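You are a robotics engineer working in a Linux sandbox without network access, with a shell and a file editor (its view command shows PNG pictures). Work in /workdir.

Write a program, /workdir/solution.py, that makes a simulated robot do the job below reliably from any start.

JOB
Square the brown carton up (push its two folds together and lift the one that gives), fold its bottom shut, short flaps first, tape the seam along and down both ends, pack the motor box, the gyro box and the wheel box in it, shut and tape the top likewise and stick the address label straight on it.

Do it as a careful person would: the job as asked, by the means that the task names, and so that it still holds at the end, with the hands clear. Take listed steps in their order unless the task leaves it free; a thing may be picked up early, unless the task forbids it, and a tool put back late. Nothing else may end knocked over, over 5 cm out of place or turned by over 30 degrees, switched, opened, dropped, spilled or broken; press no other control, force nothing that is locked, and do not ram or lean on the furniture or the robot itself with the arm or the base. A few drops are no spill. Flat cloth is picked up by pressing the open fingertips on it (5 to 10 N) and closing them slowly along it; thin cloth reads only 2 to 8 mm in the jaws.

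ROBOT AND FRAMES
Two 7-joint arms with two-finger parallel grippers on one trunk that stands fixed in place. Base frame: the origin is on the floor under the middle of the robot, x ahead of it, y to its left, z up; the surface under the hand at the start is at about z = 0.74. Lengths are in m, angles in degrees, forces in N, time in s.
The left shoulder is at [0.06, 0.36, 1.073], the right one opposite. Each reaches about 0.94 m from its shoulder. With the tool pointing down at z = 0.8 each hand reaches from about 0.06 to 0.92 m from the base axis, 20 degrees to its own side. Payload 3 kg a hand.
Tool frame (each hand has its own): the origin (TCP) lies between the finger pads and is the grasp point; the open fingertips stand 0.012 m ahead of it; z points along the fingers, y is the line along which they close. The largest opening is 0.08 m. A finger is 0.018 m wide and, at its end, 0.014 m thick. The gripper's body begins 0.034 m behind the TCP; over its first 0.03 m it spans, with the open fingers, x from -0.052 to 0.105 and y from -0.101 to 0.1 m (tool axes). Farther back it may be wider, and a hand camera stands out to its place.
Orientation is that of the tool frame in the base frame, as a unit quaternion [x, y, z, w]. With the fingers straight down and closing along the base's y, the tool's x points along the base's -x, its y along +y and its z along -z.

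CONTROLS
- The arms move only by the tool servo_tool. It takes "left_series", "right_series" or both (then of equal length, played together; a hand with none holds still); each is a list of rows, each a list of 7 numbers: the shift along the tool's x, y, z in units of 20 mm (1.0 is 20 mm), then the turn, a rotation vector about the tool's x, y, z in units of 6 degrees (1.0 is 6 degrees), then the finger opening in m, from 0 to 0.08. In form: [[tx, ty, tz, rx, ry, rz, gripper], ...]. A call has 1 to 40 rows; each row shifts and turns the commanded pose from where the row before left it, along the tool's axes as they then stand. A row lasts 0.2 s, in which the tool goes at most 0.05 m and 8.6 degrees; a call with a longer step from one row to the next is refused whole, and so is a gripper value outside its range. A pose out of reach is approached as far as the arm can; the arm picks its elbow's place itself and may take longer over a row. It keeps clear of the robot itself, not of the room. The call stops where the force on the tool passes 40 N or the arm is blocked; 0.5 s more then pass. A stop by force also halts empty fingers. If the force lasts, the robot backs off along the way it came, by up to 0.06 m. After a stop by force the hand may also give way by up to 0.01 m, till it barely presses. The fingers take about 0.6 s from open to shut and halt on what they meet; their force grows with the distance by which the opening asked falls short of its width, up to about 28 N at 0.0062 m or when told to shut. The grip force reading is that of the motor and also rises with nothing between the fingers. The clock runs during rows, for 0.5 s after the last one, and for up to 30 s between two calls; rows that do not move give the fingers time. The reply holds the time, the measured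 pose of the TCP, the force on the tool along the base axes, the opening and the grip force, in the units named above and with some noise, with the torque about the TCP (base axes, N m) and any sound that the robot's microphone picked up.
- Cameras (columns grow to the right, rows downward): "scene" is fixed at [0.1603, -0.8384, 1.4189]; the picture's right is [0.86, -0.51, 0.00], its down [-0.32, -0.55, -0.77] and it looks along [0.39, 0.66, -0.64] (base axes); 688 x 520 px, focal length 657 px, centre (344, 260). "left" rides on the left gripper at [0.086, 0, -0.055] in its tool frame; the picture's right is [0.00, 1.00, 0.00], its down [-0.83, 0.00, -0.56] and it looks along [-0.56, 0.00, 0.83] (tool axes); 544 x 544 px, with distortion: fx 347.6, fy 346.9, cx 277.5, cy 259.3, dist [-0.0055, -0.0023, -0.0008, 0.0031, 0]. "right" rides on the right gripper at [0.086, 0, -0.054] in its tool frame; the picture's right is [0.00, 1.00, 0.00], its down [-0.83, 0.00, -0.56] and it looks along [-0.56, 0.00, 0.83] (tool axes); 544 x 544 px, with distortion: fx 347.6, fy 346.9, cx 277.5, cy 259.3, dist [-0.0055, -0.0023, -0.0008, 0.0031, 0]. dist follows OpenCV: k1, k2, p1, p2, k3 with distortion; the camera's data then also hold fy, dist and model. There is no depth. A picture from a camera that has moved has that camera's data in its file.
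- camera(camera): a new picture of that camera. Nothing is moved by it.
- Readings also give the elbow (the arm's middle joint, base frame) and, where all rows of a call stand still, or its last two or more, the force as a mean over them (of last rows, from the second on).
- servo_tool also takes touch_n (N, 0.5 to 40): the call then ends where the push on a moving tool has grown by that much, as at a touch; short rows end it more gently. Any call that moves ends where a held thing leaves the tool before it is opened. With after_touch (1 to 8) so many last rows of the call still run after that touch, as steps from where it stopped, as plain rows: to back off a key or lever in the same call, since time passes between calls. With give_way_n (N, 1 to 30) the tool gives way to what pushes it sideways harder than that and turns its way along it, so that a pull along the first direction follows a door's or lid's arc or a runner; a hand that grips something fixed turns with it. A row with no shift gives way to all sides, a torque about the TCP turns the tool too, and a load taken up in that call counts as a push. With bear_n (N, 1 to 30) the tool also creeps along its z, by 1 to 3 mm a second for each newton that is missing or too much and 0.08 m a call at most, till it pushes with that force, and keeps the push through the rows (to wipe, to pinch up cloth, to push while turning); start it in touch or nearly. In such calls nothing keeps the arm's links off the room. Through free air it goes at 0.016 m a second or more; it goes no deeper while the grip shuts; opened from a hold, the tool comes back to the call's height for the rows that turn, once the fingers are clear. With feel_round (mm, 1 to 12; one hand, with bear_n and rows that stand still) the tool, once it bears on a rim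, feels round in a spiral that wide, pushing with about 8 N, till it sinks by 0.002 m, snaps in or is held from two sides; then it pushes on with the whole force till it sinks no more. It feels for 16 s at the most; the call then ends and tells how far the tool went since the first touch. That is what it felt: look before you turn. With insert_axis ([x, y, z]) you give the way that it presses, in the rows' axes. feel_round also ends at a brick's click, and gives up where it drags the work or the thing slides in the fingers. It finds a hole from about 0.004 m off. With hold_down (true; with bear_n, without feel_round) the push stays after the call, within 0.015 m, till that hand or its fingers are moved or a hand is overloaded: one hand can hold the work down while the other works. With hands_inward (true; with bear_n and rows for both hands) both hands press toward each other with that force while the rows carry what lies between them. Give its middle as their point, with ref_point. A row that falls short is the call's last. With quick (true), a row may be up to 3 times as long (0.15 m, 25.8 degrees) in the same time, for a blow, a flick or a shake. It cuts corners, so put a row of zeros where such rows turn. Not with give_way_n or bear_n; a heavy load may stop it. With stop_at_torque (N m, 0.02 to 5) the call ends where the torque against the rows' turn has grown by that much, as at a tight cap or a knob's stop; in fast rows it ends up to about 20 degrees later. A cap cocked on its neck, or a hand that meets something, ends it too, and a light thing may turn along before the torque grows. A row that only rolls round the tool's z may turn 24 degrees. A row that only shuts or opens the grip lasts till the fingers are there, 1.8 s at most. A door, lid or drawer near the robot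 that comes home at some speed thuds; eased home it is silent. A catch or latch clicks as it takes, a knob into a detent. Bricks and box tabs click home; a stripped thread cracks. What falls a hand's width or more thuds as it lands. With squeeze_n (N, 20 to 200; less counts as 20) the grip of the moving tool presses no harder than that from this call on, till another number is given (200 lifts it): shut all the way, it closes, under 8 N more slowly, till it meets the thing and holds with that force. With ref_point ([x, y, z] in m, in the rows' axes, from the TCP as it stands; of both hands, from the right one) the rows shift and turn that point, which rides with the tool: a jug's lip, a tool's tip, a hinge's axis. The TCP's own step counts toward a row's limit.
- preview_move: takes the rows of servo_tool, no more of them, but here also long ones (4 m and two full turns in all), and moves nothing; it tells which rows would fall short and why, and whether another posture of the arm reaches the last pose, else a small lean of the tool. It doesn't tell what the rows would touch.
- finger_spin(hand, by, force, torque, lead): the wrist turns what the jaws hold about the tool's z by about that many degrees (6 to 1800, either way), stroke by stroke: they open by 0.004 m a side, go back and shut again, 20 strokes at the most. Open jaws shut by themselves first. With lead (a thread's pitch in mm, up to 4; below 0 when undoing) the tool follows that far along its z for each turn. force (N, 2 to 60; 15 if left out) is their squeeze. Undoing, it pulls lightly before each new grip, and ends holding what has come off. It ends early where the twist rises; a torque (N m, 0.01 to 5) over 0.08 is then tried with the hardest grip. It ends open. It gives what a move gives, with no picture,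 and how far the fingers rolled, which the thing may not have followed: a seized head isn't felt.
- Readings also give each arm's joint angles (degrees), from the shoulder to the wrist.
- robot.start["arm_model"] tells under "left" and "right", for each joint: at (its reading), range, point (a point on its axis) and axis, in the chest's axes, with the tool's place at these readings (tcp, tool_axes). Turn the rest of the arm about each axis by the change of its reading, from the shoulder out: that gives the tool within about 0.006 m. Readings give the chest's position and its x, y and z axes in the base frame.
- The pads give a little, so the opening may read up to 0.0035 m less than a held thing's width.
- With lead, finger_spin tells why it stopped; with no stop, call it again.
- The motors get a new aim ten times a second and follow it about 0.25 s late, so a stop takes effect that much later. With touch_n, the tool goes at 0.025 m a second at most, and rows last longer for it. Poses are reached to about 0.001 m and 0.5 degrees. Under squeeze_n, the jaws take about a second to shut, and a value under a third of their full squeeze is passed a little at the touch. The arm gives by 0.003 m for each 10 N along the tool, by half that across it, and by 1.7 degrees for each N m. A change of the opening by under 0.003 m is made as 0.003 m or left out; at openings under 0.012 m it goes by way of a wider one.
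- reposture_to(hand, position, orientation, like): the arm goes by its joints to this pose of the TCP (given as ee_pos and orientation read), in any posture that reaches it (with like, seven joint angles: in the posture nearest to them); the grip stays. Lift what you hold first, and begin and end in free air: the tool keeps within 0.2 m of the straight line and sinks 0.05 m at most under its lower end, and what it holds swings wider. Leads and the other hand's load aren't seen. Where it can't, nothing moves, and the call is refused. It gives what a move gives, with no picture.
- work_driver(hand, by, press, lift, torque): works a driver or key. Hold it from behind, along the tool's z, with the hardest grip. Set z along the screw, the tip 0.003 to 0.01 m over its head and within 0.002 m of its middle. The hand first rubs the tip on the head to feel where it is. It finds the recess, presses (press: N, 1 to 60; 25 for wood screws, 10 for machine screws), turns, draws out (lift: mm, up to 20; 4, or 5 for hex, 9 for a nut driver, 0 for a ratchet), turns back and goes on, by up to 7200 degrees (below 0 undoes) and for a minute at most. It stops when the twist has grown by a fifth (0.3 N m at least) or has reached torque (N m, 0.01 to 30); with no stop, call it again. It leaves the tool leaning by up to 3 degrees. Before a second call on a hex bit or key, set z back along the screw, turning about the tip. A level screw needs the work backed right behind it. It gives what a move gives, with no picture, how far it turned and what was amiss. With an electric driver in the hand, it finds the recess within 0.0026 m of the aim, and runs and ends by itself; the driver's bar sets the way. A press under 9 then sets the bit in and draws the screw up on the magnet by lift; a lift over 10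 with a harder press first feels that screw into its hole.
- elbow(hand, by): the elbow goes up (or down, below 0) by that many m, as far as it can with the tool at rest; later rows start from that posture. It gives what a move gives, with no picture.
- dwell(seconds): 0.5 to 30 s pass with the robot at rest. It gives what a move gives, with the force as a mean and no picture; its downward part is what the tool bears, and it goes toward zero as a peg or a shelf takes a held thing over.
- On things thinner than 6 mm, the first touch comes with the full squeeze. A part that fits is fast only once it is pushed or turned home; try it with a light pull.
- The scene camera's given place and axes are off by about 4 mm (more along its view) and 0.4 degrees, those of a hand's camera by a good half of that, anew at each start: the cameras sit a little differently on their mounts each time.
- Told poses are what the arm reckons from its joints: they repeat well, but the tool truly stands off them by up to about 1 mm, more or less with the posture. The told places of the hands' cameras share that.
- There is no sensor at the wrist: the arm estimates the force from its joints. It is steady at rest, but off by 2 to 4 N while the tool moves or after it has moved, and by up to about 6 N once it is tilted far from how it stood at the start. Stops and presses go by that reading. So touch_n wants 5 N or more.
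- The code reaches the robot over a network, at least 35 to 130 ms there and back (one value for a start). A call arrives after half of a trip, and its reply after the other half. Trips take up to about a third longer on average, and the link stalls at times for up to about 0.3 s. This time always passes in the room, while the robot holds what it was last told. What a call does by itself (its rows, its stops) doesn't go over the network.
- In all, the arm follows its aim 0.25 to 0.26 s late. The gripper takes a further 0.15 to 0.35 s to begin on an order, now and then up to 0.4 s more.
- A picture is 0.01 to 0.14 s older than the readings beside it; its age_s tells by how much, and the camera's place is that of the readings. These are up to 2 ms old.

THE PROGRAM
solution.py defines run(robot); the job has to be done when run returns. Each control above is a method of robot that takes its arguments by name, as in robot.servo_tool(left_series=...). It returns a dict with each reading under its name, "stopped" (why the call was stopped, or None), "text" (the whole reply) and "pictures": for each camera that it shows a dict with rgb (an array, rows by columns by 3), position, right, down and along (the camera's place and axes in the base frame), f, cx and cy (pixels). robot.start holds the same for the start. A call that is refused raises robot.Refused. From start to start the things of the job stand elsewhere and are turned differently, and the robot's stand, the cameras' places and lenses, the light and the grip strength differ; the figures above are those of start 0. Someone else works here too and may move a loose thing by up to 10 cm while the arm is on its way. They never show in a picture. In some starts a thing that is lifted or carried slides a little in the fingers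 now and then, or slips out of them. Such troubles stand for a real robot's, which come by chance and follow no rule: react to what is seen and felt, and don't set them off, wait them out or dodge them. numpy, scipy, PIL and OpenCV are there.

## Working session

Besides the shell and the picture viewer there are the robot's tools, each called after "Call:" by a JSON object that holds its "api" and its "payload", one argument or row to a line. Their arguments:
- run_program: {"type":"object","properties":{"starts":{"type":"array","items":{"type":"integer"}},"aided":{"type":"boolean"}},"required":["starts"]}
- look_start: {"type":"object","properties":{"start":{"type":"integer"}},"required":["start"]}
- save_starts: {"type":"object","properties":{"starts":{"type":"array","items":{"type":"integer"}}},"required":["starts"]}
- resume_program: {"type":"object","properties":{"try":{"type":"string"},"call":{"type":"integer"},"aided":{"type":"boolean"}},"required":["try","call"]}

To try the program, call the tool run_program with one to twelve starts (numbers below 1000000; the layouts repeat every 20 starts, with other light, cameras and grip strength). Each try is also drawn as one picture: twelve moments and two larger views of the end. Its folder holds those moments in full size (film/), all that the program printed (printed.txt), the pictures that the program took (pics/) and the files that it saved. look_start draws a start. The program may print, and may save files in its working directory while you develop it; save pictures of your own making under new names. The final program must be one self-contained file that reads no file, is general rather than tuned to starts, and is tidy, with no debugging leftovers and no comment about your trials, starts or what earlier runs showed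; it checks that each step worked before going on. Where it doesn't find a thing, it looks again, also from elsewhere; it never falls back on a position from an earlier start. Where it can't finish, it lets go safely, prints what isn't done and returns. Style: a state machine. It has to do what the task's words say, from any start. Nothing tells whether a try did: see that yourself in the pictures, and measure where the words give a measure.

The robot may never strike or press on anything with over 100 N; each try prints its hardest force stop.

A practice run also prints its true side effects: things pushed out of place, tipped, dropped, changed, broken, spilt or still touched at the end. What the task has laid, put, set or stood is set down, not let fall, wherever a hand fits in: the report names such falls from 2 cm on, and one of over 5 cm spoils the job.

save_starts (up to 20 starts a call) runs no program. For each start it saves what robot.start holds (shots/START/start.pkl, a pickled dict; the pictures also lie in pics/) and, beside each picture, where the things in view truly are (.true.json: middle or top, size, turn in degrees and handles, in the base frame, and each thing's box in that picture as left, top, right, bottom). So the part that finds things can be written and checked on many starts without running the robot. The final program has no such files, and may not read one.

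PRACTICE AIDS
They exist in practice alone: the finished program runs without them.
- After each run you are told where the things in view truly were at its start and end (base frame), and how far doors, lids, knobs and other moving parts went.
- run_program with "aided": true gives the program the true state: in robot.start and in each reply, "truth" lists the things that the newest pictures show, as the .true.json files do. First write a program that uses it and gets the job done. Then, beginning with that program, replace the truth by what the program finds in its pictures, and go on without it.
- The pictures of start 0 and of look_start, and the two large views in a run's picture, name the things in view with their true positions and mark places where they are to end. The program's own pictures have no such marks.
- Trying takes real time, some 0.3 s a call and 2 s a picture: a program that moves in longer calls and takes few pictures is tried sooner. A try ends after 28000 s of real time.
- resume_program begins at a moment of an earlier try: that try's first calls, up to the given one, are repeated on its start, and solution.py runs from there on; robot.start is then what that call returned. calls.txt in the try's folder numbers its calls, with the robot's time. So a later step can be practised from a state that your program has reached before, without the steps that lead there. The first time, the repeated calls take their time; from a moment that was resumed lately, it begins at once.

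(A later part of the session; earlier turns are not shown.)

```bash
cd /workdir; cat src/e_room.py
```

```text
# ---------------------------------------------------------------- where there is room

def frame_points(low, high, step):
    """Points along the edges of a box."""
    lines = [np.linspace(a, b, math.ceil((b - a) / step) + 1) for a, b in zip(low, high)]
    points = np.stack(np.meshgrid(*lines), -1).reshape(-1, 3)
    return points[(np.isclose(points, low) | np.isclose(points, high)).sum(1) >= 2]


def hand_points(opening):
    return np.vstack([frame_points(low, high, max(0.016, 0.45 * np.subtract(high, low).min())) for low, high in hand_parts(opening)])


def swept(frame, beats, opening):
    """The outlines of the hands at all those beats."""
    return np.vstack([(frame @ pose)(hand_points(opening)) for beat in beats for pose in beat.values()])


def underside(*clouds):
    """The lowest of those points in each small square of the table."""
    points = np.vstack(clouds)
    points = points[np.argsort(points[:, 2])]
    return points[np.unique(np.round(points[:, :2] / 0.008), axis=0, return_index=True)[1]]


def footprint(half_x, half_y):
    """Points on the table, closely along a rectangle's rim and more sparsely within."""
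    inner = np.meshgrid(span(-half_x, half_x, 0.025), span(-half_y, half_y, 0.025), [TABLE])
    return np.vstack([frame_points((-half_x, -half_y, TABLE), (half_x, half_y, TABLE), 0.01),
                      np.stack(inner, -1).reshape(-1, 3)])


def grid(xs, ys):
    """Shifts on the table, a centimetre apart, within those two ranges."""
    return np.stack(np.meshgrid(*(np.arange(low, high + 0.005, 0.01) for low, high in (xs, ys)), [0]), -1).reshape(-1, 3)


def level(pose):
    return place(*pose.p[:2], 0, pose.yaw)


def between(stops):
    """Poses close together on the way through those stops."""
    return [a.blend(b, share) for a, b in zip(stops, stops[1:])
            for share in span(0, 1, 1 / max(np.linalg.norm(b.p - a.p) / 0.012, a.angle_to(b) / 4, 1))]


class Block(NamedTuple):
    """An upright prism on the table: a rectangle about the pose, widened by a radius."""
    pose: Pose
    half: tuple
    top: float
    radius: float = 0.0

    def clearance(self, points, shifts=ORIGIN[None]):
        """How near those points come, for each of the shifts."""
        points = points[points[:, 2] < TABLE + self.top + ENOUGH]
        offsets = (points[:, :2] - self.pose.p[:2]) @ self.pose.R[:2, :2]
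        x, y = (np.abs(offsets[:, i] + shifts[:, :2] @ self.pose.R[:2, i:i + 1]) - self.half[i] for i in (0, 1))
        aside = np.hypot(np.maximum(x, 0), np.maximum(y, 0)) + np.minimum(np.maximum(x, y), 0) - self.radius
        above = points[:, 2] - TABLE - self.top
        distance = np.hypot(np.maximum(aside, 0), np.maximum(above, 0)) + np.minimum(np.maximum(aside, above), 0)
        return distance.min(1, initial=ENOUGH)


class Plan(NamedTuple):
    way: list
    points: np.ndarray  # all that moves there, in the base frame
    score: float


ENOUGH, SCANT = 0.02, 0.006  # clearances: more than the one is no better, less than the other is a risk
SHIFT_COST = 0.009  # the clearance that it is worth to leave a box where it lies


def worth(clearance):
    return clearance + 3 * np.minimum(clearance - SCANT, 0)


class Room:
    """What stands on the table, as last seen, and the choice of places for the work."""

    def __init__(self, front, left, leaflet, gun, feeder, boxes):
        self.front, self.left, self.leaflet = front, left, leaflet
        self.gun, self.feeder, self.boxes = gun, feeder, boxes
        self.right = gun.p[1] - 0.07

    def box_blocks(self, but=None):
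        return [Block(box, BOXES[name][:2] / 2, BOXES[name][2]) for name, box in self.boxes.items() if name != but]

    def clearance(self, points, shifts=ORIGIN[None], also=()):
        """How near those points come to anything but the boxes, for each of the shifts."""
        gun = self.gun
        blocks = [Block(self.feeder, (0.059, 0.06), 0.075), Block(self.feeder @ place(-0.06, 0, 0), (0.023, 0.03), 0.076),
                  Block(gun @ place(*ROLL), (0, 0), 0.058, ROLL_RADIUS), Block(gun @ place(-0.035, 0, 0), (0.066, 0.012), 0.043),
                  Block(gun @ place(0.11, -0.02, 0), (0.097, 0.026), 0.058),
                  Block(place(0.6, self.right - 0.5, 0), (0.5, 0.5), 0.06), *also]
        facing = self.leaflet.R @ vec(-cos(LEAFLET_LEAN), 0, sin(LEAFLET_LEAN))
        ahead = ((points - self.leaflet.p) @ facing).min() + shifts @ facing
        return np.min([ahead] + [block.clearance(points, shifts) for block in blocks], 0)

    def on_table(self, points, shifts):
        """How far those points stay from the table's edges, for each of the shifts."""
        return np.minimum(points[:, 0].min() + shifts[:, 0] - self.front, self.left - points[:, 1].max() - shifts[:, 1])

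    def judge(self, points, shifts, least, tidying):
        """The worth of the clearance; while tidying, a box in the way counts as the cost of shifting it."""
        least, cost = np.minimum(least, self.clearance(points, shifts)), 0
        for block in self.box_blocks():
            clear = block.clearance(points, shifts)
            shifted = tidying & (clear < SCANT)
            least, cost = np.where(shifted, least, np.minimum(least, clear)), cost + SHIFT_COST * shifted
        return worth(least) - cost

    def places(self, body, feet, shifts, yaws, dislike, tidying, count=1):
        """The best places for a body that stands on those feet."""
        found = []
        for yaw in yaws:
            turn = twist(Z, yaw)
            score = self.judge(turn(body), shifts, self.on_table(turn(feet), shifts), tidying) - dislike(shifts, yaw)
            found += [(score[i], turn.shifted(shifts[i])) for i in np.argsort(-score)[:max(1, count // 4)]]
        found.sort(key=lambda entry: -entry[0])
        return [Plan([pose], pose(body), score) for score, pose in found[:count]]

    def place_to_square(self, flat, tidying=False):
        """The way of the flat carton to where both hands can get at its folds."""
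        flat, sheet = level(flat), footprint(FLAT_LENGTH, FLAT_WIDTH)
        body = underside(sheet, swept(place(0, 0, TABLE), [at_both_folds()], 0.04))
        feet = np.vstack([footprint(FLAT_LENGTH - 0.01, 0.05), footprint(FLAT_LENGTH + 0.025, 0.03)])

        def dislike(shifts, yaw):
            x, y = shifts.T[:2]
            cramped = np.maximum(0.44 + 0.002 * max(-95 - yaw, 0) - x, 0) + np.maximum(x - 0.6, 0) + np.maximum(np.abs(y + 0.21) - 0.11, 0)
            effort = np.linalg.norm(shifts - flat.p, axis=1) + 0.002 * abs(wrap(yaw - flat.yaw))
            return 0.04 * effort + 0.3 * cramped + 4e-5 * max(abs(yaw - TIP_YAW) - 7, 0)

        here, = self.places(body, feet, flat.p[None], [flat.yaw], dislike, tidying)
        plans = [Plan([], here.points, here.score + 0.002)] if -124 < flat.yaw < -36 else []
        lies_free = self.judge(flat(sheet), ORIGIN[None], SCANT, False)[0]
        for plan in self.places(body, feet, grid((0.42, 0.6), (-0.32, -0.1)), range(-122, -36, 5), dislike, tidying, 40):
            goal = plan.way[0]
            for way in ([goal], [Pose(goal.p, flat.R), goal], [Pose(flat.p, goal.R), goal]):
                trail = np.vstack([pose(sheet) for pose in between([flat, *way])])
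                squeeze = self.judge(trail, ORIGIN[None], SCANT, False)[0] - lies_free
                plans.append(Plan(way, underside(plan.points, trail), plan.score + min(squeeze, 0) / 2 - 1e-4 * len(way)))
        return max(plans, key=lambda plan: plan.score)

    def place_to_tip(self, tube, tidying=False):
        """Where the tube is taken from the sides: as it lies, if that will do."""
        tube, sheet = level(tube), footprint(0.1, FLAT_WIDTH)
        body = underside(sheet, swept(place(0, 0, ON_SIDE), [tube_clamp(0), tube_clamp(0.018)], CLAMP_OPENING))
        dislike = lambda shifts, yaw: awkward_tip(shifts, yaw) + 0.02 * np.linalg.norm(shifts - tube.p, axis=1)
        best, = self.places(body, sheet * vec(1, 0.5, 1), grid((0.45, 0.58), (-0.3, -0.06)), (-98, TIP_YAW, -86), dislike, tidying)
        here, = self.places(body, sheet * vec(1, 0.5, 1), tube.p[None], [tube.yaw], dislike, tidying)
        return here if here.score > best.score - 0.008 else best

    def place_to_stand(self, tidying=False):
        """Where the tube is stood on its top flaps and can be turned round."""
        body = underside(footprint(0.11, 0.08), circle(0.125) + TABLE * Z,
                         swept(place(0, 0, ON_FLAPS) @ twist(X, -90), [tube_clamp(0), tube_clamp(0.018)], CLAMP_OPENING))
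        dislike = lambda shifts, yaw: awkward_tip(shifts, yaw) + 0.02 * np.linalg.norm(shifts - WORK_MIDDLE, axis=1)
        return self.places(body, circle(0.115), grid((0.45, 0.58), (-0.31, -0.06)), (-98, TIP_YAW, -86), dislike, tidying)[0]

    def bench(self, end, tidying=False):
        """Where the carton stands while that end is shut and taped."""
        carton = place(0, 0, ON_FLAPS if end == "bottom" else ON_BOTTOM)
        gun = np.vstack([ROLL + circle(ROLL_RADIUS) + side * 0.029 * Z for side in (-1, 1)] + [ROLLER + circle(0.012)])
        clouds = [footprint(0.1, 0.072), (carton @ gun_at(LENGTH + 0.025, LID - TAIL, FAR_LEAN))(gun)]
        if end == "bottom":
            clouds += [circle(0.125) + TABLE * Z,
                       swept(carton @ twist(Y, 180), [side_clamp(-45, 0), side_clamp(-45, 0.02)], 0.06)]
        else:
            clouds += [swept(carton, [side_clamp(30, 0), side_clamp(30, 0.02), on_long_flaps(-75), in_long_flaps(-85)], 0.06)]
        hand_work = [Block(self.gun, (0.04, 0.102), 0.0)]
        if end == "top":
            hand_work.append(Block(self.feeder @ place(-0.155, -0.015, 0), (0.095, 0.045), 0.0))

        def dislike(shifts, yaw):
            x, y = (shifts - WORK_MIDDLE).T[:2]
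            spare = yaw - handy_yaw(shifts)
            askew = 0.0008 * np.maximum(np.abs(spare) - 2, 0) + 0.004 * np.maximum(-spare - (3 if end == "bottom" else 8), 0)
            near_end = shifts + turned(Z, yaw) @ (-LENGTH * X) - SHOULDER[RIGHT]
            cramped = np.maximum(0.35 - np.hypot(*near_end.T[:2]), 0) + 0.3 * np.maximum(-0.045 - x, 0)
            in_the_way = sum(ENOUGH - block.clearance(twist(Z, yaw)(clouds[0]), shifts) for block in hand_work)
            return askew + cramped + in_the_way + 0.03 * np.hypot(x, y)

        return self.places(underside(*clouds), footprint(0.11, 0.08), grid((0.45, 0.58), (-0.31, -0.05)), range(-6, 28, 3), dislike, tidying)[0]

    def grasps(self, name, box, carton, shifts=ORIGIN[None]):
        """Both ways round to take that box, each with the hand's clearance for each of the shifts."""
        size, found = BOXES[name], []
        for frame in (box, box @ twist(Z, 180)):
            hand = place(*frame.p[:2], TABLE + size[2] / 2, frame.yaw) @ box_grip(size)
            clear = self.clearance(underside(hand(hand_points(size[1] + GRASP_SLACK))), shifts,
                                   self.box_blocks(name) + [open_carton(carton)])
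            found.append((hand, clear - strain(LEFT, hand.shifted(shifts.mean(0)))))
        return found

    def grasp(self, name, carton):
        hand, clear = max(self.grasps(name, self.boxes[name], carton), key=lambda grasp: grasp[1][0])
        return hand, clear[0]

    def box_in_the_way(self, flat):
        """A box that would hinder the work or cannot be taken where it lies, and how to shift it."""
        square = self.place_to_square(flat, True)
        later = [self.place_to_tip([flat, *square.way][-1] @ TUBE_ON_FLAT, True), self.place_to_stand(True),
                 self.bench("bottom", True), self.bench("top", True)]
        needed, carton = np.vstack([plan.points for plan in later]), later[-1].way[0]
        sheet = level(flat)(footprint(FLAT_LENGTH, FLAT_WIDTH))
        for name, block in zip(self.boxes, self.box_blocks()):
            if (min(block.clearance(needed)[0], self.grasp(name, carton)[1] + 0.002) < SCANT
                    or block.clearance(square.points)[0] < min(SCANT, block.clearance(sheet)[0] - 0.002)):
                return name, *self.shift_of(name, carton, underside(needed, square.points), Block(flat, (FLAT_LENGTH, FLAT_WIDTH), 0.011))
        return None

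    def shift_of(self, name, carton, keep_clear, obstacle):
        """The way to slide a box to where it is out of the way and can be taken, with the touch and opening for it."""
        size, box = BOXES[name], level(self.boxes[name])
        body, blocks = footprint(*size[:2] / 2), self.box_blocks(name) + [obstacle]
        shifts = grid((box.p[0] - 0.16, box.p[0] + 0.16), (box.p[1] - 0.08, box.p[1] + 0.16))
        goals = []
        for by in range(-90, 91, 15):
            turn = twist(Z, box.yaw + by)
            least = np.min([self.clearance(turn(body), shifts, blocks), self.on_table(turn(body), shifts),
                            Block(turn, size[:2] / 2, size[2]).clearance(keep_clear, -shifts),
                            np.maximum(*(clear for _, clear in self.grasps(name, turn, carton, shifts)))], 0)
            score = worth(least) - 0.06 * np.linalg.norm(shifts - box.p, axis=1) - 5e-5 * abs(by)
            goals += [(score[i], turn.shifted(shifts[i])) for i in np.argsort(-score)[:6]]
        options = []
        lies_free = min(self.clearance(box(body), also=blocks)[0], SCANT)
        for score, goal in goals:
            way = [box, *between([box, goal])]
            trail = self.clearance(np.vstack([pose(body) for pose in way]), also=blocks)[0] - lies_free
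            for spin in range(0, 360, 90):
                opening = size[1 - spin // 90 % 2] - 0.032
                touch = Pose(vec(0, 0, TABLE + size[2] + 0.012), turned(Z, spin) @ DOWN)
                hand = np.vstack([(pose @ touch)(hand_points(opening)) for pose in way[::3] + way[-1:]])
                clear = self.clearance(hand, also=blocks)[0] - max(strain(LEFT, pose @ touch) for pose in (box, goal))
                options.append((score + 3 * min(trail, 0) + worth(min(clear, 0.01)) + 0.02 * opening, [box, goal], touch, opening))
        return max(options, key=lambda option: option[0])[1:]


WORK_MIDDLE = vec(0.52, -0.17, 0)
TIP_YAW = -92
TUBE_ON_FLAT = place(-0.03, 0, ON_SIDE - TABLE)


def handy_yaw(points):
    """The yaw of a seam there from which on the right arm has room for the gun at its near end."""
    x, y = (points - WORK_MIDDLE).T[:2]
    return 16 - 115 * x + 55 * y - 180 * y ** 2


def awkward_tip(shifts, yaw):
    """How much the wrists are cramped when they tip the tube there."""
    x, y = shifts.T[:2]
    outside = np.maximum(0.47 - x, 0) + np.maximum(x - 0.58, 0) + np.maximum(np.abs(y + 0.17) - 0.12, 0)
    return 0.4 * outside + 0.0015 * np.maximum(np.abs(yaw - TIP_YAW - 35 * (y + 0.19)) - 6, 0)


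def strain(hand, pose):
    """A cost, as a loss of clearance, for a wrist far from the middle of its range."""
    angle = abs(wrist_angle(hand, pose)[0] - WRIST_MIDDLE)
    return 1e-5 * angle + 0.002 * max(angle - 135, 0)


def open_carton(carton):
    return Block(carton, (0.102, 0.128), 0.16)
```

```bash
cd /workdir; head -c 16000 src/f_job.py
```

```text
# ---------------------------------------------------------------- the job

class Roller:
    """Leads the tape gun's roller over the carton and learns from its touch where it truly is."""

    def __init__(self, arms, carton, grip, station):
        self.arms, self.carton, self.grip, self.station = arms, carton, grip, station
        self.skew = np.clip(handy_yaw(carton.p) - carton.yaw, 0, 12)
        self.shift = 0.0  # of the carton along its seam
        self.slid = 0.0  # how much farther the gun sticks out of the hand than it should
        self.rest = ORIGIN  # what give reads in free air

    def go(self, *stations):
        """Through those stations of (x, z, lean); after a stop it goes on from where it is, once."""
        way = [self.carton @ gun_at(*station, self.skew).shifted(self.shift * X) @ self.grip.shifted(-self.slid * X)
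               for station in close_stations(self.station, *stations)]
        self.station = stations[-1]
        try:
            self.arms.move({RIGHT: way + way[-1:]})
        except Lost:
            raise
        except Trouble:
            reached = min(range(len(way)), key=lambda i: np.linalg.norm(way[i].p - self.arms.aim[RIGHT].p))
            self.arms.move({RIGHT: way[reached:] + way[-1:]}, step=0.004)

    def give(self):
        """How far the roller stays behind its aim, in the carton's axes."""
        roller = self.grip.inverse()(ROLLER)
        return (self.arms.pose(RIGHT)(roller) - self.arms.aim[RIGHT](roller)) @ self.carton.R - self.rest

    def bear(self, normal, give):
        """Presses the roller on the face with that normal till the arm gives by that much, and rolls on meanwhile."""
        for _ in range(6):
            excess = self.give() @ normal - give
            if abs(excess) < 0.0012:
                return
            excess = np.clip(excess, -0.0055, 0.012)
            self.shift += normal[0] * excess / 0.9
            self.slid += normal[2] * excess / cos(self.station[2])
            self.go(self.station + 0.0015 * vec(-normal[2], normal[0], 0))
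        raise Trouble("the roller did not find the carton")

    def begin(self, x, z, lean):
        """Sets the roller on the far end and rolls it up a little, ever harder till the tape is heard to unwind."""
        for give in (0.0072, 0.009, 0.011):
            self.go((x + 0.02, z - 0.006, lean))
            self.rest = self.rest + self.give()
            self.arms.heard = ""
            self.go((x, z, lean))
            self.bear(X, give)
            self.go((x, z + 0.022, lean))
            if "rip" in self.arms.heard:
                return
            self.go((x + 0.02, z + 0.022, lean))
        raise Trouble("the tape did not stick")

    def climb(self, goal):
        """Leads the roller over the far edge to that x: upward while it is held back, else onward."""
        for _ in range(14):
            if self.give()[0] > 0.003:
                self.slid += 0.003
                self.go(self.station)
            elif self.station[0] > goal:
                self.go(self.station - 0.004 * X)
            else:
                return
        raise Trouble("the roller did not get over the edge")

    def cut(self):
        """Tips the gun forward till its blade is heard to part the tape."""
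        x, z, lean = self.station
        self.arms.heard = ""
        for by in range(8, 29, 4):
            self.go((x, z - 0.0004 * (by + 2), lean + by))
            if "snap" in self.arms.heard:
                return
        raise Trouble("the tape was not cut")

    def leave(self):
        """Takes the gun off the carton, up and to the right."""
        x, z, lean = self.station
        clear = x + math.copysign(0.028, x) * (z < LID)
        self.go((clear, z, lean), (clear, LID + 0.05, 0.6 * lean), (np.clip(x, -LENGTH, LENGTH), LID + 0.08, 0))
        self.arms.shift([RIGHT], vec(-x, -0.15, 0))


STEPS = ("square the carton up", "fold the bottom shut", "tape the bottom", *(f"pack the {name}" for name in BOXES),
         "fold the top shut", "tape the top", "stick the label on")
PACKING = {"motor box": (-1, 0.005), "gyro box": (-1, 0.0225), "wheel box": (1, 0.0)}  # the end and the hand's height
MOST_TROUBLES = 4  # in one state at one stage of the job


class Job:
    """The state machine. A state looks, checks the step before it, does its own and returns the next state.

    After trouble the job goes on with self.fallback, which is the same state unless that has named another.
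    """

    def __init__(self, robot):
        self.arms = Arms(robot)
        self.mount_errors = dict.fromkeys(HANDS, ORIGIN)
        self.whites = dict.fromkeys(HANDS)
        self.room = self.flat = self.tube = self.carton = self.flaps = self.bench = self.fallback = None
        self.end = "bottom"
        self.done = set()
        self.visits, self.troubles = Counter(), Counter()
        self.visit = 0

    def run(self):
        state = self.survey
        while state:
            state = self.step(state)
        self.let_go()
        undone = [step for step in STEPS if step not in self.done]
        print("Not done: " + ", ".join(undone) + "." if undone else "The job is done.")

    def step(self, state):
        stage = state.__name__, self.end, sum(step.startswith("pack") for step in self.done)
        self.visits[stage] += 1
        self.visit, self.fallback = self.visits[stage], state
        try:
            return state()
        except Trouble as trouble:
            print(f"{state.__name__}: {trouble}")
            self.troubles[stage] += 1
            return self.fallback if self.troubles[stage] < MOST_TROUBLES else None

    def let_go(self):
        """Sets down what a hand still holds and takes the hands away."""
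        arms = self.arms
        with suppress(Trouble):
            for hand in filter(arms.holds, HANDS):
                arms.shift([hand], (TABLE + 0.012 - arms.aim[hand].p[2]) * Z, touch_n=6)
                arms.grip(hand, min(arms.gap(hand) + 0.02, 0.08))
        with suppress(Trouble):
            arms.park()

    # -- looking

    def picture(self, hand):
        arms = self.arms
        arms.dwell(0.5)
        view = View(arms.robot.camera(camera=hand)["pictures"][hand], arms.pose(hand), arms.gap(hand), self.whites[hand])
        self.whites[hand] = view.white
        return view.correct(self.mount_errors[hand])

    def look(self, viewpoints):
        self.arms.travel({hand: within_reach(hand, pose) for hand, pose in viewpoints.items()}, opening=0.08)
        return [self.picture(hand) for hand in viewpoints]

    def seek(self, viewpoints, finder):
        """What the finder sees from the first of a few viewpoints that shows it."""
        for attempt in range(2):
            with suppress(Unseen):
                return finder(self.look(viewpoints(attempt)))
        return finder(self.look(viewpoints(2)))

    def see(self, hand, shape, last_seen):
        return self.seek(lambda attempt: {hand: above(last_seen(shape.mark), attempt)},
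                         lambda views: find_near(views, shape, last_seen))

    def see_flat(self):
        self.flat = self.seek(lambda attempt: {RIGHT: above(self.flat.p + 0.03 * X, attempt)}, find_flat)
        return self.flat

    def see_tube(self):
        guess = self.tube
        self.tube, shear = self.seek(lambda attempt: around(guess, attempt), lambda views: find_tube(views, guess))
        expect(abs(shear) < 12, "the carton is not square")
        return self.tube

    def see_carton(self):
        for _ in range(2):
            guess = self.carton
            self.carton, self.flaps = self.seek(lambda attempt: around(guess, attempt),
                                                lambda views: find_carton(views, guess, self.flaps))
            if apart(guess, self.carton) < 0.04:
                break
        return self.carton

    def check(self, condition, trouble, fallback):
        if not condition:
            self.fallback = fallback
            raise Trouble(trouble)

    # -- moving

    def work(self, frame, beats, **options):
        return self.arms.move(at(frame, beats), **options)

    def reach(self, frame, beat, **options):
        self.arms.travel({hand: frame @ pose for hand, pose in beat.items()}, **options)

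    def carry(self, frames, beat, **options):
        """Moves a frame through those poses while the hands keep their places in it."""
        self.arms.move({hand: [frame @ pose for frame in frames] for hand, pose in beat.items()}, **options)

    def check_clamp(self):
        expect(self.arms.squeeze() > 0.002, "the carton is not between the hands", Lost)

    def slide(self, hand, way, touch):
        """From just above, presses the fingertips on a thing and draws it along; touch is the hand's pose in its frame."""
        self.carry([way[0].shifted(0.003 * Z)], {hand: touch}, step=0.012)
        self.carry([way[0].shifted(-0.005 * Z)], {hand: touch}, step=0.003)
        self.carry([frame.shifted(-0.005 * Z) for frame in between(way)], {hand: touch})
        self.arms.shift([hand], 0.04 * Z, step=0.015)

    def shift_box(self, name, way, touch, opening):
        self.arms.travel({LEFT: (way[0] @ touch).shifted(0.05 * Z)}, opening=opening)
        find_again([self.picture(LEFT)], box_shape(name), self.room.boxes[name])
        self.slide(LEFT, way, touch)
        self.room.boxes[name] = self.see(LEFT, box_shape(name), way[-1])

    # -- states: making ready

    def survey(self):
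        aside = (0, 0.05, -0.05)[(self.visit - 1) % 3]
        views = []
        for x, elevation in ((0.45, 84), (0.66, 78)):
            views += self.look({hand: viewpoint(vec(x, y + aside, TABLE), 180, elevation, 0.5)
                                for hand, y in ((LEFT, 0.06), (RIGHT, -0.34))})
        for hand, own in zip(HANDS, (views[0::2], views[1::2])):
            error = find_mount_error(own)
            self.mount_errors[hand] = self.mount_errors[hand] + error
            for view in own:
                view.correct(error)
        front, left = find_table(views)
        self.flat = find_flat(views)
        self.room = Room(front, left, find_leaflet(views, front), find(views, GUN, WORK_X, (-0.7, -0.2)),
                         find(views, FEEDER, WORK_X, (-0.25, 0.35)),
                         {name: find(views, box_shape(name), WORK_X, (-0.3, 0.35)) for name in BOXES})
        self.arms.park()
        return self.make_room

    def make_room(self):
        self.fallback = self.survey
        shift = self.visit <= 6 and self.room.box_in_the_way(self.flat)
        if not shift:
            self.arms.park([LEFT])
            return self.place_flat
        self.shift_box(*shift)
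        return self.make_room

    def place_flat(self):
        self.fallback = self.survey
        flat = self.see_flat()
        way = [level(flat), *self.room.place_to_square(flat).way]
        if apart(flat, way[-1]) < 0.004 and flat.angle_to(way[-1]) < 2 or self.visit > 6:
            return self.square_up
        touch = Pose(vec(0, 0, TABLE + 0.023), turned(Z, -way[0].blend(way[-1], 0.5).yaw) @ DOWN)
        self.arms.travel({RIGHT: (way[0] @ touch).shifted(0.05 * Z)}, opening=0.08)
        find_again([self.picture(RIGHT)], FLAT, flat, 0.025)
        last = way[-1].p - way[-2].p
        beyond = place(*(way[-1].p + last * 0.003 / max(np.linalg.norm(last), 0.003)),
                       way[-1].yaw + np.clip(wrap(way[-1].yaw - way[0].yaw), -3, 3))
        self.slide(RIGHT, way + [beyond], touch)
        self.flat = way[-1].shifted(TABLE * Z)
        return self.place_flat

    # -- states: squaring the carton and standing it up

    def square_up(self):
        arms, flat = self.arms, self.flat
        self.fallback = self.survey
        self.reach(flat.shifted(0.05 * Z), at_both_folds(), opening=0.04)
        find_again([self.picture(hand) for hand in HANDS], FLAT, flat)
        self.work(flat.shifted(0.008 * Z), [at_both_folds()], step=0.02)
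        self.work(flat, [at_both_folds()], step=0.003)
        self.work(flat, [{LEFT: backstop(-0.007)}], step=0.0015, touch_n=6)
        floor = (flat.inverse() @ arms.aim[LEFT]).p[2] - backstop().p[2] + 0.0003
        self.work(flat, [{LEFT: backstop(floor), RIGHT: at_fold(0.138, 0.0082)}], step=0.004)
        self.tube, self.fallback = flat @ TUBE_ON_FLAT, self.place_tube
        for stretch in ((2, 48, 2), (48, 58, 1), (58, 68, 1), (68, 98, 2)):
            beats = [{LEFT: backstop(floor + rise), RIGHT: at_fold(x, z)} for x, z, rise in map(opening_arc, span(*stretch))]
            try:
                self.work(flat, beats)
            except Trouble:
                self.work(flat, beats, step=0.002)
        away = (-0.02 * X, -0.03 * X + 0.08 * Z, -0.08 * X + 0.22 * Z)
        self.work(flat, [{LEFT: beats[-1][LEFT].shifted(by)} for by in away])
        self.work(flat, [{RIGHT: at_fold(*opening_arc(angle)[:2])} for angle in span(98, 130, 2)])
        arms.dwell(10)
        self.work(flat, [{RIGHT: at_fold(*opening_arc(angle)[:2])} for angle in span(130, 90, 5)])
        arms.shift([RIGHT], flat.R @ vec(0.02, 0, 0.05), step=0.01)
        return self.place_tube

    def place_tube(self):
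        self.fallback = self.turn_to_bench if self.carton else self.survey
        tube = self.see_tube()
        self.done.add("square the carton up")
        self.fallback = self.place_tube
        goal = self.room.place_to_tip(tube).way[0].shifted(ON_SIDE * Z)
        if apart(tube, goal) < 0.004 and tube.angle_to(goal) < 2 or self.visit > 2:
            return self.stand_up
        self.arms.park()
        self.reach(tube, tube_hold(0.025, 0.06), opening=HOLD_OPENING)
        with self.arms.undone_on_trouble():
            self.work(tube, [tube_hold(0.015)], step=0.02)
            self.work(tube, [tube_hold(-0.004)], step=0.004)
            self.check_clamp()
            self.carry(between([tube, tube.shifted(0.09 * Z), goal.shifted(0.09 * Z)]), tube_hold(-0.004))
            self.check_clamp()
            self.work(goal, [tube_hold(-0.004, 0.012)], step=0.012)
            self.work(goal, [tube_hold(-0.004)], step=0.004)
        self.tube = goal
        self.work(goal, [tube_hold(0.015)], step=0.006)
        self.work(goal, [tube_hold(0.025, 0.06)])
        return self.place_tube

    def stand_up(self):
        tube, goal = self.tube, self.room.place_to_stand().way[0].shifted(ON_FLAPS * Z)
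        lifted, stood = tube.shifted(0.12 * Z), goal @ twist(X, -90)
        self.carton, self.flaps, self.fallback = goal @ twist(Z, 180), dict.fromkeys(FLAPS, 0), self.place_tube
        self.arms.park()
        self.reach(tube.shifted(0.1 * Z), tube_clamp(0.03), opening=CLAMP_OPENING)
        with self.arms.undone_on_trouble():
            self.work(tube, [tube_clamp(0.018)], step=0.025)
            self.work(tube, [tube_clamp(-0.004)], step=0.004)
            self.work(lifted, [tube_clamp(-0.004)], step=0.012)
            self.check_clamp()
            self.carry([lifted.blend(goal.shifted(0.08 * Z), share) @ twist(X, -90 * share) for share in span(0, 1, 1 / 18)],
                       tube_clamp(-0.004))
            self.check_clamp()
            self.work(stood.shifted(0.015 * Z), [tube_clamp(-0.004)], step=0.015)
            self.work(stood, [tube_clamp(-0.004)], step=0.005)
        self.fallback = self.turn_to_bench
        self.work(stood, [tube_clamp(0.018)], step=0.006)
        self.work(stood.shifted(0.15 * Z), [tube_clamp(0.05)])
        self.arms.park()
        return self.turn_to_bench

    def turn_to_bench(self):
        arms, carton = self.arms, self.see_carton()
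        bench = self.bench = self.bench or self.room.bench("bottom").way[0].shifted(ON_FLAPS * Z)
        if apart(carton, bench) < 0.012 and carton.angle_to(bench) < 5 or self.visit > 4:
            return self.fold_short_flaps
        arms.travel({LEFT: PARK[LEFT], RIGHT: carton @ flap_pinch(0.06)}, opening=0.04)
        with arms.undone_on_trouble():
            self.work(carton, [{RIGHT: flap_pinch()}], step=0.02)
   
```

```bash
cd /workdir; tail -c +16001 src/f_job.py
```

```text
         arms.grip(RIGHT, 0)
            self.carry([carton, *between([carton, bench])], {RIGHT: flap_pinch(0.012)})
            self.work(bench, [{RIGHT: flap_pinch()}], step=0.004)
        self.carton = bench
        arms.grip(RIGHT, 0.025)
        self.work(bench, [{RIGHT: flap_pinch(0.07)}])
        return self.turn_to_bench

    # -- states: shutting an end

    def folded(self, *flaps):
        return all(self.flaps[flap] > 25 for flap in flaps)

    def fold_short_flaps(self):
        arms = self.arms
        carton = self.see_carton() if self.end == "top" or self.visit > 1 else self.carton
        way = [(0.03, 0.042), (0.03, -0.007)]
        if self.end == "bottom":
            way += [(0.026, -0.022), (0.02, -0.03), (0.014, -0.034)]
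        arms.park()
        arms.reposture(RIGHT, within_reach(RIGHT, carton @ on_short_flaps(-0.018, 0.19)[RIGHT]), ELBOW_OUT)
        self.reach(carton, on_short_flaps(-0.018, 0.1), opening=SHORT_OPENING)
        with arms.undone_on_trouble():
            self.work(carton, [on_short_flaps(-0.016, 0.042)], step=0.02)
            self.work(carton, [on_short_flaps(*stop) for stop in way], step=0.005)
        arms.dwell(6)
        self.work(carton, [on_short_flaps(*stop) for stop in way[::-1]], step=0.008)
        self.work(carton, [on_short_flaps(0.03, 0.055), on_short_flaps(-0.01, 0.1)])
        arms.travel({LEFT: PARK[LEFT]})
        self.flaps.update(far=60, near=60)
        return self.fold_long_flaps

    def fold_long_flaps(self):
        arms, carton = self.arms, self.see_carton()
        self.check(self.folded("far", "near"), "a short flap stayed up", self.fold_short_flaps)
        first = min(self.flaps["left"], self.flaps["right"], 0) - 14
        arms.park()
        if self.end == "bottom":
            self.reach(carton, on_long_flaps(first, 0.07), opening=0.06)
            self.work(carton, [on_long_flaps(first)], step=0.02)
            self.work(carton, [on_long_flaps(angle) for angle in span(first, 55, 5)])
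        else:
            self.reach(carton, {LEFT: on_both_short_flaps(0.09), RIGHT: on_long_flaps(first, 0.08)[RIGHT].shifted(-0.01 * Y)}, opening=0.08)
            self.work(carton, [{LEFT: on_both_short_flaps(-0.004), RIGHT: on_long_flaps(first)[RIGHT]}], step=0.008)
            self.work(carton, [{RIGHT: on_long_flaps(angle)[RIGHT]} for angle in span(first, 55, 5)])
            way = [on_both_short_flaps(0.08).shifted(0.07 * Y), on_long_flaps(first - 6, 0.08)[LEFT].shifted(0.01 * Y), on_long_flaps(first - 6)[LEFT]]
            self.work(carton, [{LEFT: pose} for pose in way], step=0.015)
            self.work(carton, [{LEFT: on_long_flaps(angle)[LEFT]} for angle in span(first - 6, 55, 5)])
        self.flaps.update(left=50, right=50)
        self.work(carton, [on_long_flaps(angle) for angle in span(55, 92, 5)])
        arms.dwell(4)
        self.work(carton, [on_long_flaps(angle) for angle in span(92, 30, 10)] + [on_long_flaps(25, 0.08)])
        return self.hold_shut

    # -- states: taping an end

    def hold_shut(self):
        """Holds the long flaps down with the left hand, and looks where that has left the carton."""
        arms, carton = self.arms, self.see_carton()
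        self.check(self.folded(*FLAPS), "a long flap stayed up", self.fold_long_flaps)
        arms.park()
        self.reach(carton, {LEFT: across_seam(0.08), RIGHT: across_far_end(0.08)}, opening=0.06)
        self.work(carton, [{RIGHT: across_far_end(-0.004)}], step=0.007)
        self.work(carton, [{LEFT: across_seam(-0.012)}], step=0.007)
        view, = self.look({RIGHT: viewpoint(carton.p, carton.yaw - 80, 50, 0.33)})
        for part in hand_parts(arms.gap(LEFT)):
            view.hide(arms.pose(LEFT)(corners(*part)))
        self.carton, flaps = find_carton([view], carton, dict.fromkeys(FLAPS, 90))
        expect(min(flaps.values()) > 70, "the flaps are not held shut")
        self.done.add(f"fold the {self.end} shut")
        return self.take_gun

    def take_gun(self):
        arms, room = self.arms, self.room
        room.gun = self.see(RIGHT, GUN, room.gun)
        arms.travel({RIGHT: (room.gun @ GUN_GRIP).shifted(0.07 * Z)}, opening=0.06)
        room.gun = find_again([self.picture(RIGHT)], GUN, room.gun)
        with arms.undone_on_trouble():
            arms.move({RIGHT: [room.gun @ GUN_GRIP]}, step=0.01)
            arms.grip(RIGHT, 0)
            expect(0.017 < arms.gap(RIGHT) < 0.027, "the tape gun was missed")
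            arms.shift([RIGHT], 0.05 * Z, step=0.02)
        return self.tape

    def tape(self):
        arms, carton = self.arms, self.carton
        self.fallback = self.put_gun_back
        start = (LENGTH + BOARD + 0.03, LID + 0.06, 10)
        arms.travel({RIGHT: (carton @ gun_at(0.08, LID + 0.07, 0) @ GUN_GRIP).shifted(-0.18 * carton.R[:, 1])}, height=1.1)
        arms.move({RIGHT: [carton @ gun_at(*start) @ GUN_GRIP]}, step=0.03)
        grip = find_gun_grip(self.picture(RIGHT))
        expect(grip.angle_to(GUN_GRIP) < 12, "the tape gun has tipped in the fingers")
        roller = Roller(arms, carton, grip, start)
        try:
            self.roll_tape_on(roller)
        finally:
            roller.leave()
        return self.put_gun_back

    def roll_tape_on(self, roller):
        """Up the far end, along the seam and down the near end, while the left hand holds the carton."""
        carton, end, top = self.carton, LENGTH + BOARD, LID
        roller.begin(end + 0.005, top - TAIL, FAR_LEAN)
        roller.go((end + 0.005, top - 0.003, FAR_LEAN), (end + 0.005, top + 0.013, FAR_LEAN))
        roller.climb(end - 0.009)
        roller.go((end - 0.013, top + 0.0065, FAR_LEAN))
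        roller.bear(Z, 0.0042)
        roller.go((end - 0.075, top + 0.0065, FAR_LEAN))
        self.work(carton, [{LEFT: across_seam(0.05)}], step=0.015)
        way = [across_seam(0.05).shifted(0.1 * Y), beside_seam(0.04).shifted(0.04 * Y), beside_seam(0.01)]
        self.work(carton, [{LEFT: pose} for pose in way], opening=0.08)
        self.work(carton, [{LEFT: beside_seam(-0.009)}], step=0.005)
        roller.go((-0.03, top + 0.007, -10), (-end + 0.025, top + 0.0055, -38), (-end + 0.012, top + 0.0055, -46))
        roller.bear(Z, 0.0046)
        roller.go((-end + 0.002, top + 0.0055, -50), (-end - 0.007, top + 0.009, -55), (-end - 0.013, top + 0.002, -55),
                  (-end - 0.011, top - 0.006, -55), (-end - 0.006, top - 0.012, -55))
        roller.bear(-X, 0.0056)
        roller.go((-end - 0.006, top - TAIL + 0.004, -55))
        roller.cut()

    def put_gun_back(self):
        arms, gun = self.arms, self.room.gun
        if arms.holds(RIGHT):
            arms.travel({RIGHT: (gun @ GUN_GRIP).shifted(0.1 * Z)}, height=1.1)
            hand = gun @ (find_gun_grip(self.picture(RIGHT)) if self.visit < 3 else GUN_GRIP)
            arms.move({RIGHT: [hand.shifted(0.04 * Z)]}, step=0.02)
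            arms.move({RIGHT: [hand]}, step=0.007)
            arms.grip(RIGHT, 0.05)
            arms.shift([RIGHT], 0.08 * Z)
        arms.park()
        self.flaps = dict.fromkeys(FLAPS, 90)
        return self.check_tape

    def check_tape(self):
        carton = self.see_carton()
        taped = any(is_taped(self.look(facing_ends(carton, attempt)), carton) for attempt in range(3))
        self.check(taped and min(self.flaps.values()) > 70, "the tape does not hold the seam from end to end", self.hold_shut)
        self.done.add(f"tape the {self.end}")
        return self.turn_over if self.end == "bottom" else self.take_label

    # -- states: packing

    def turn_over(self):
        arms = self.arms
        carton = self.see_carton() if self.visit > 1 else self.carton
        upright, goal = carton @ twist(Y, 180), self.room.bench("top").way[0].shifted(ON_BOTTOM * Z)
        lifted, high = carton.shifted(0.1 * Z), place(0.53, -0.17, 0.985, 10)
        arms.park()
        arms.reposture(LEFT, upright.shifted(0.17 * Z) @ side_clamp(-25, 0.05)[LEFT], WRIST_ACROSS)
        self.reach(upright.shifted(0.07 * Z), side_clamp(-30, 0.04), opening=0.06, height=0)
        with arms.undone_on_trouble():
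            self.work(upright, [side_clamp(-45, 0.02)], step=0.02)
            self.work(upright, [side_clamp(-45, -0.006)], step=0.004)
            self.carry([pose @ twist(Y, 180) for pose in (lifted, high)], side_clamp(-45, -0.006), step=0.015)
            self.check_clamp()
            self.work(high @ twist(Y, 180), [side_clamp(lean, -0.006) for lean in span(-45, -1, 5)])
            self.carry([high @ twist(Y, angle) for angle in span(-180, 0, 6)], side_clamp(-1, -0.006))
            self.work(high, [side_clamp(lean, -0.006) for lean in span(0, 30, 5)])
            self.check_clamp()
            self.carry([goal.shifted(rise * Z) for rise in (0.13, 0.02)], side_clamp(30, -0.006), step=0.015)
            self.work(goal, [side_clamp(30, -0.006)], step=0.004)
        self.carton, self.flaps, self.end, self.fallback = goal, dict.fromkeys(FLAPS, 0), "top", self.splay
        self.work(goal, [side_clamp(30, 0.02)], step=0.006)
        self.work(goal.shifted(0.16 * Z), [side_clamp(30, 0.06)])
        arms.park()
        return self.splay

    def splay(self):
        """Bends the long top flaps outward, so that a hand fits between them."""
        arms, carton = self.arms, self.see_carton()
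        arms.park()
        self.reach(carton, in_long_flaps(16, 0.05), opening=0.06)
        with arms.undone_on_trouble():
            self.work(carton, [in_long_flaps(16)], step=0.01)
            self.work(carton, [in_long_flaps(angle) for angle in span(16, -85, 6)])
        arms.dwell(5)
        self.flaps.update(left=-47, right=-47)
        self.work(carton, [in_long_flaps(angle) for angle in span(-85, -15, 10)] + [in_long_flaps(-15, 0.07)])
        return self.pack

    def pack(self):
        arms, room, carton = self.arms, self.room, self.see_carton()
        self.check(max(self.flaps["left"], self.flaps["right"]) < -25, "a long flap did not stay open", self.splay)
        name = next(iter(room.boxes))
        size, shape, (end, height) = BOXES[name], box_shape(name), PACKING[name]
        arms.park()
        room.boxes[name] = self.see(LEFT, shape, room.boxes[name])
        arms.travel({LEFT: room.grasp(name, carton)[0].shifted(0.06 * Z)}, opening=size[1] + GRASP_SLACK)
        room.boxes[name] = find_again([self.picture(LEFT)], shape, room.boxes[name])
        hand, _ = room.grasp(name, carton)
        body = (hand.inverse() @ room.boxes[name])(corners(-size / 2, size / 2))
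        with arms.undone_on_trouble():
            arms.move({LEFT: [hand.shifted(0.03 * Z), hand]}, step=0.012)
            arms.grip(LEFT, 0)
            expect(abs(arms.gap(LEFT) - size[1] + 0.002) < 0.005, f"the {name} was missed")
            arms.travel({LEFT: carton @ in_carton(end, 0.17)}, height=1.0)
            slipped = find_slip(self.picture(LEFT), name, body, [X, Z])(body)
            slid, sunk = (slipped - body)[:, 0].mean(), slipped[:, 2].max() - body[:, 2].max()
            expect(abs(slid) < 0.016 and sunk < 0.02, f"the {name} has slid in the fingers")
            spot = carton @ place(end * np.clip(slid, -0.008, 0.008), 0, 0)
            self.work(spot, [{LEFT: in_carton(end, 0.06)}], step=0.02)
            self.work(spot, [{LEFT: in_carton(end, height + max(sunk - 0.005, 0))}], step=0.005)
        arms.grip(LEFT, size[1] + 0.006)
        self.work(spot, [{LEFT: in_carton(end, 0.16)}], step=0.02)
        box = (carton @ in_carton(end, height + 0.004))(body)
        expect(self.picture(LEFT).shows(name, box), f"the {name} is not in the carton")
        del room.boxes[name]
        self.done.add(f"pack the {name}")
        return self.pack if room.boxes else self.fold_short_flaps

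    # -- states: the label

    def take_label(self):
        arms, room = self.arms, self.room
        arms.park()
        room.feeder = self.see(LEFT, FEEDER, room.feeder)
        arms.travel({LEFT: room.feeder @ LABEL_ON_FEEDER @ on_label(-0.075, 0.05, 38)}, opening=0.06)
        find_again([self.picture(LEFT)], FEEDER, room.feeder)
        label = room.feeder @ LABEL_ON_FEEDER
        with arms.undone_on_trouble():
            self.work(label, [{LEFT: on_label(-0.065, 0.018, 38)}], step=0.015)
            self.work(label, [{LEFT: on_label(-0.031, 0.018, 38)}], step=0.006)
        arms.grip(LEFT, 0)
        self.work(label, [{LEFT: on_label(-0.028, 0.045, 38)}, {LEFT: on_label(-0.02, 0.09, 38)}], step=0.006)
        expect(not self.picture(LEFT).shows("white", label(LABEL / 2 + 0.015 * X)), "the label stayed on the feeder")
        return self.stick_label

    def stick_label(self):
        """Lays the label's free end on the lid."""
        spot = self.carton @ LABEL_ON_CARTON
        self.reach(spot, {LEFT: on_label(-0.011, 0.09, 42)}, height=1.0)
        way = ((-0.011, 0.063, 42), (-0.021, 0.05, 45), (-0.028, 0.035, 49), (-0.0314, 0.021, 52))
        self.work(spot, [{LEFT: on_label(*stop)} for stop in way], step=0.004)
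        return self.release_label

    def release_label(self):
        """Holds the label's free end down with the right hand while the left lets go."""
        arms, spot = self.arms, self.carton @ LABEL_ON_CARTON
        arms.travel({RIGHT: spot @ label_press(0.06, 0.05, 35)}, opening=0.02, height=1.0)
        self.work(spot, [{RIGHT: label_press(0.03, 0.012, 35)}], step=0.01)
        self.work(spot, [{RIGHT: label_press(0.03, -0.004, 35)}], step=0.004)
        arms.grip(LEFT, 0.008)
        self.fallback = self.press_label
        self.work(spot, [{LEFT: on_label(-0.045, 0.024, 52)}, {LEFT: on_label(-0.07, 0.03, 52)}], step=0.004)
        self.work(spot, [{LEFT: on_label(-0.085, 0.05, 52).shifted(0.05 * Y)}, {LEFT: on_label(-0.085, 0.1, 52).shifted(0.17 * Y)}], step=0.02)
        self.work(spot, [{RIGHT: label_press(0.03, 0.03, 35)}], step=0.01)
        return self.press_label

    def press_label(self):
        spot = self.carton @ LABEL_ON_CARTON
        self.arms.park([LEFT])
        self.reach(spot, {RIGHT: label_press(0.033, 0.03)}, opening=0.02, height=0)
        for x in (0.033, 0.011, -0.011, -0.033):
            self.work(spot, [{RIGHT: label_press(x, z)} for z in (0.012, -0.004, -0.004, 0.012)], step=0.006)
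        self.arms.park()
        return self.check_label

    def check_label(self):
        spot = self.see_carton() @ LABEL_ON_CARTON
        self.arms.park([LEFT])
        self.fallback = self.take_label
        label = self.seek(lambda attempt: {RIGHT: above(spot.p, attempt)},
                          lambda views: fit_shape(views, STUCK_LABEL, [spot.p], spot.yaw + span(-90, 90, 6)))
        self.check(abs(wrap(label.yaw - spot.yaw, 180)) < 8, "the label is crooked", None)
        self.done.add("stick the label on")
        return None


def run(robot):
    Job(robot).run()
```

```bash
cd /workdir; cat dev/build.sh; cat dev/harness.py; cat dev/extra.py; ls dev; ls | head -50
```

```text
#!/bin/bash
cd /workdir; echo "$@" > dev/stop
cat src/a_base.py src/b_arms.py src/c_moves.py src/d_eyes.py src/e_room.py src/f_job.py dev/harness.py dev/ctruth.py dev/truth.py dev/extra.py > solution.py; python3 -m py_compile solution.py

# ================= dev harness
import pickle, glob, builtins, sys, os, traceback, time as _time
np.set_printoptions(suppress=True,linewidth=200,precision=4)
_log=open('log.txt','w')
def print(*a,**k): builtins.print(*a,file=_log,flush=True)
class Spy:
    def __init__(s,r): s.r=r; s.start=r.start; s.n=0; s.state=''; s.T={}
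    def __getattr__(s,k):
        f=getattr(s.r,k)
        if not callable(f) or k in('preview_move','Refused'): return f
        def g(*a,**kw):
            s.n+=1; r=f(*a,**kw); s.reply=r
            if k=='camera':
                T={t['name'].replace('brown carton','C').strip():t for t in r.get('truth',[]) if 'centre' in t}
                pic=r['pictures'][kw['camera']]
                if getattr(s,'keep',True):
                    os.makedirs('data',exist_ok=True)
                    c=kw['camera']; A=s.job.arms; s.T.update(T); s.last=T
                    pickle.dump(dict(T=T,state=s.state,cam=c,hand=tuple(A.pose(c)) if c in HANDS else None,gap=A.gap(c) if c in HANDS else 0,err=s.job.mount_errors.get(c),white=s.job.whites.get(c),carton=tuple(s.job.carton or ()),pic={k:v for k,v in pic.items() if k!='rgb'},png=cv2.imencode('.png',pic['rgb'])[1]),open('data/%03d_%s_%s.pkl'%(s.n,s.state,kw['camera']),'wb'))
            else:
                extra=[l for l in r['text'].split('\n') if ('out of reach' in l or 'itself' in l)]
                if r['stopped'] and 'changed by' not in r['stopped']: print('   STOP',s.n,r['stopped'][:300])
                snd=[r[k] for k in r if 'heard' in k and r[k] and (VERB or str(r[k]).replace('rip','').strip(', '))]
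                if snd and getattr(s,'sounds',True): print('   SOUND',s.n,snd)
                if extra: print('   NOTE',s.n,str(extra)[:300])
            return r
        return g
def tline(T):
    s=''
    for n,t in sorted(T.items()):
        if n.startswith('C ') and 'now' in t and abs(t['now'])>1.6 and n not in('C back wall',) and not(n=='C right wall' and 'C left wall' in T): s+=' %s=%g'%(''.join(w[0] for w in n.split()[1:]),t['now'])
    if 'C' in T: s+=' | C %s yaw %s tilt %s'%(T['C']['centre'],T['C']['yaw'],T['C']['tilt'])
    return s
def peek(job,*cams,tag=''):
    L=job.arms.reading; f=lambda v,n:' '.join('%.*f'%(n,x) for x in v); T={}
    job.robot.keep=False
    for c in (cams or ('left','right')):
        if c: T.update({t['name'].replace('brown carton','C').strip():t for t in job.robot.camera(camera=c).get('truth',[]) if 'centre' in t})
    job.robot.keep=True
    print('  %d t=%.0f %s'%(job.robot.n,L['time_s'],tag),*['%s[%s] F[%s] g%.1f j4=%.0f|'%(h[0],f(L[h+'_ee_pos'],3),f(L[h+'_ft_force'],0),1000*L[h+'_finger_gap'],L[h+'_joint angles'][3]) for h in HANDS],*[L[k] for k in L if 'heard' in k],tline(T))
    return T
def joints(job):
    L=job.arms.reading
    for h in HANDS: print('     ',h[0],np.round(L[h+'_joint angles']).astype(int),'elbow',np.round(L[h+'_elbow'],2))
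def plain(o):
    if isinstance(o,Pose): return ('__pose__',o.p,o.R)
    if isinstance(o,Counter): return o
    if isinstance(o,dict): return {k:plain(v) for k,v in o.items()}
    if type(o) in(list,tuple): return type(o)(plain(v) for v in o)
    if type(o).__name__ in('Room',): return ('__obj__',type(o).__name__,plain(o.__dict__))
    return o
def unplain(o):
    if type(o) is tuple and len(o)==3 and isinstance(o[0],str):
        if o[0]=='__pose__': return Pose(o[1],o[2])
        if o[0]=='__obj__': x=object.__new__(globals()[o[1]]); x.__dict__.update(unplain(o[2])); return x
    if isinstance(o,Counter): return o
    if isinstance(o,dict): return {k:unplain(v) for k,v in o.items()}
    if type(o) in(list,tuple): return type(o)(unplain(v) for v in o)
    return o
def mark(job,name):
    L=job.arms.reading
    job.arms.dwell(0.5); L=job.arms.reading
    pickle.dump(dict(t=L['time_s'],p=np.r_[L['left_ee_pos'],L['right_ee_pos']],state=name,n=job.robot.n,
        job=plain({k:v for k,v in job.__dict__.items() if k not in('robot','arms') and not callable(v) or isinstance(v,Pose)}),arms=plain(dict(aim=job.arms.aim,opening=job.arms.opening))),open('ck_%03d_%s.pkl'%(job.robot.n,name),'wb'))
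    print('==',name,'call',job.robot.n,'t=%.0f'%L['time_s']); job.robot.state=name
def resume(job):
    st=job.robot.start
    if st['time_s']==0: return None
    key=np.r_[st['left_ee_pos'],st['right_ee_pos']]
    for f in sorted(glob.glob('/workdir/runs/*/ck_*_*.pkl'),reverse=True):
        c=pickle.load(open(f,'rb'))
        if 'job' in c and abs(c['t']-st['time_s'])<0.35 and np.abs(c['p']-key).max()<0.0015:
            job.__dict__.update(unplain(c['job'])); job.arms.__dict__.update(unplain(c['arms'])); job.robot.n=c['n']; print('resumed',f); job.robot.state=c['state']
            return getattr(job,c['state'])
    raise RuntimeError('no checkpoint')
_go0=_go
def go(self,*sts):
    for st in sts:
        _go0(self,st); A=self.arms; A.robot.keep=False; T=[t for t in A.robot.camera(camera='right').get('truth',[]) if t['name']=='red tape gun']; A.robot.keep=True; e=''
        if T:
            g=T[0]; H=A.pose(RIGHT); a,b=H.inverse()(g['centre']),H.inverse()(g['handles'][0]); d=a-b
            sw=math.degrees(math.atan2(d[1],-d[0])-math.atan2(0.0173,0.0943)); tip=math.degrees(math.atan2(d[2],-d[0]))
            e='swivel %.1f tip %.1f slid %.1f'%(sw,tip,1e3*((a+b)/2)[0]+5)
        print('   roller',A.robot.n,np.round(vec(*self.station)*[1e3,1e3,1]),'give',np.round(1e3*self.give(),1),'off %.1f %.1f'%(1e3*self.shift,1e3*self.slid),np.round(vec(*A.reading['right_ft_force'])@self.carton.R),A.gap(RIGHT),e,A.heard[-12:]); 
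        if self.station[0]<-0.08: A.robot.camera(camera='scene')
Roller.go=go
base1.py
bias
brief.py
build.sh
ctruth.py
data.py
dry.py
e1.py
e10.py
e11.py
e12.py
e13.py
e14.py
e15.py
e16.py
e2.py
e3.py
e4.py
e5.py
e6.py
e7.py
e8.py
e9.py
env.py
extra.py
from.sh
harness.py
kin.py
last.sh
lay.py
lib0.py
logs.sh
maps.py
mont.py
scene.py
show.py
stop
sub.py
tails.sh
truth.py
vis.py
x1.py
x2.py
x3.py
x4.py
x5.py
__pycache__
dev
pics
runs
shots
solution.py
src
src_old1
src_old_064
start0
tmp
```

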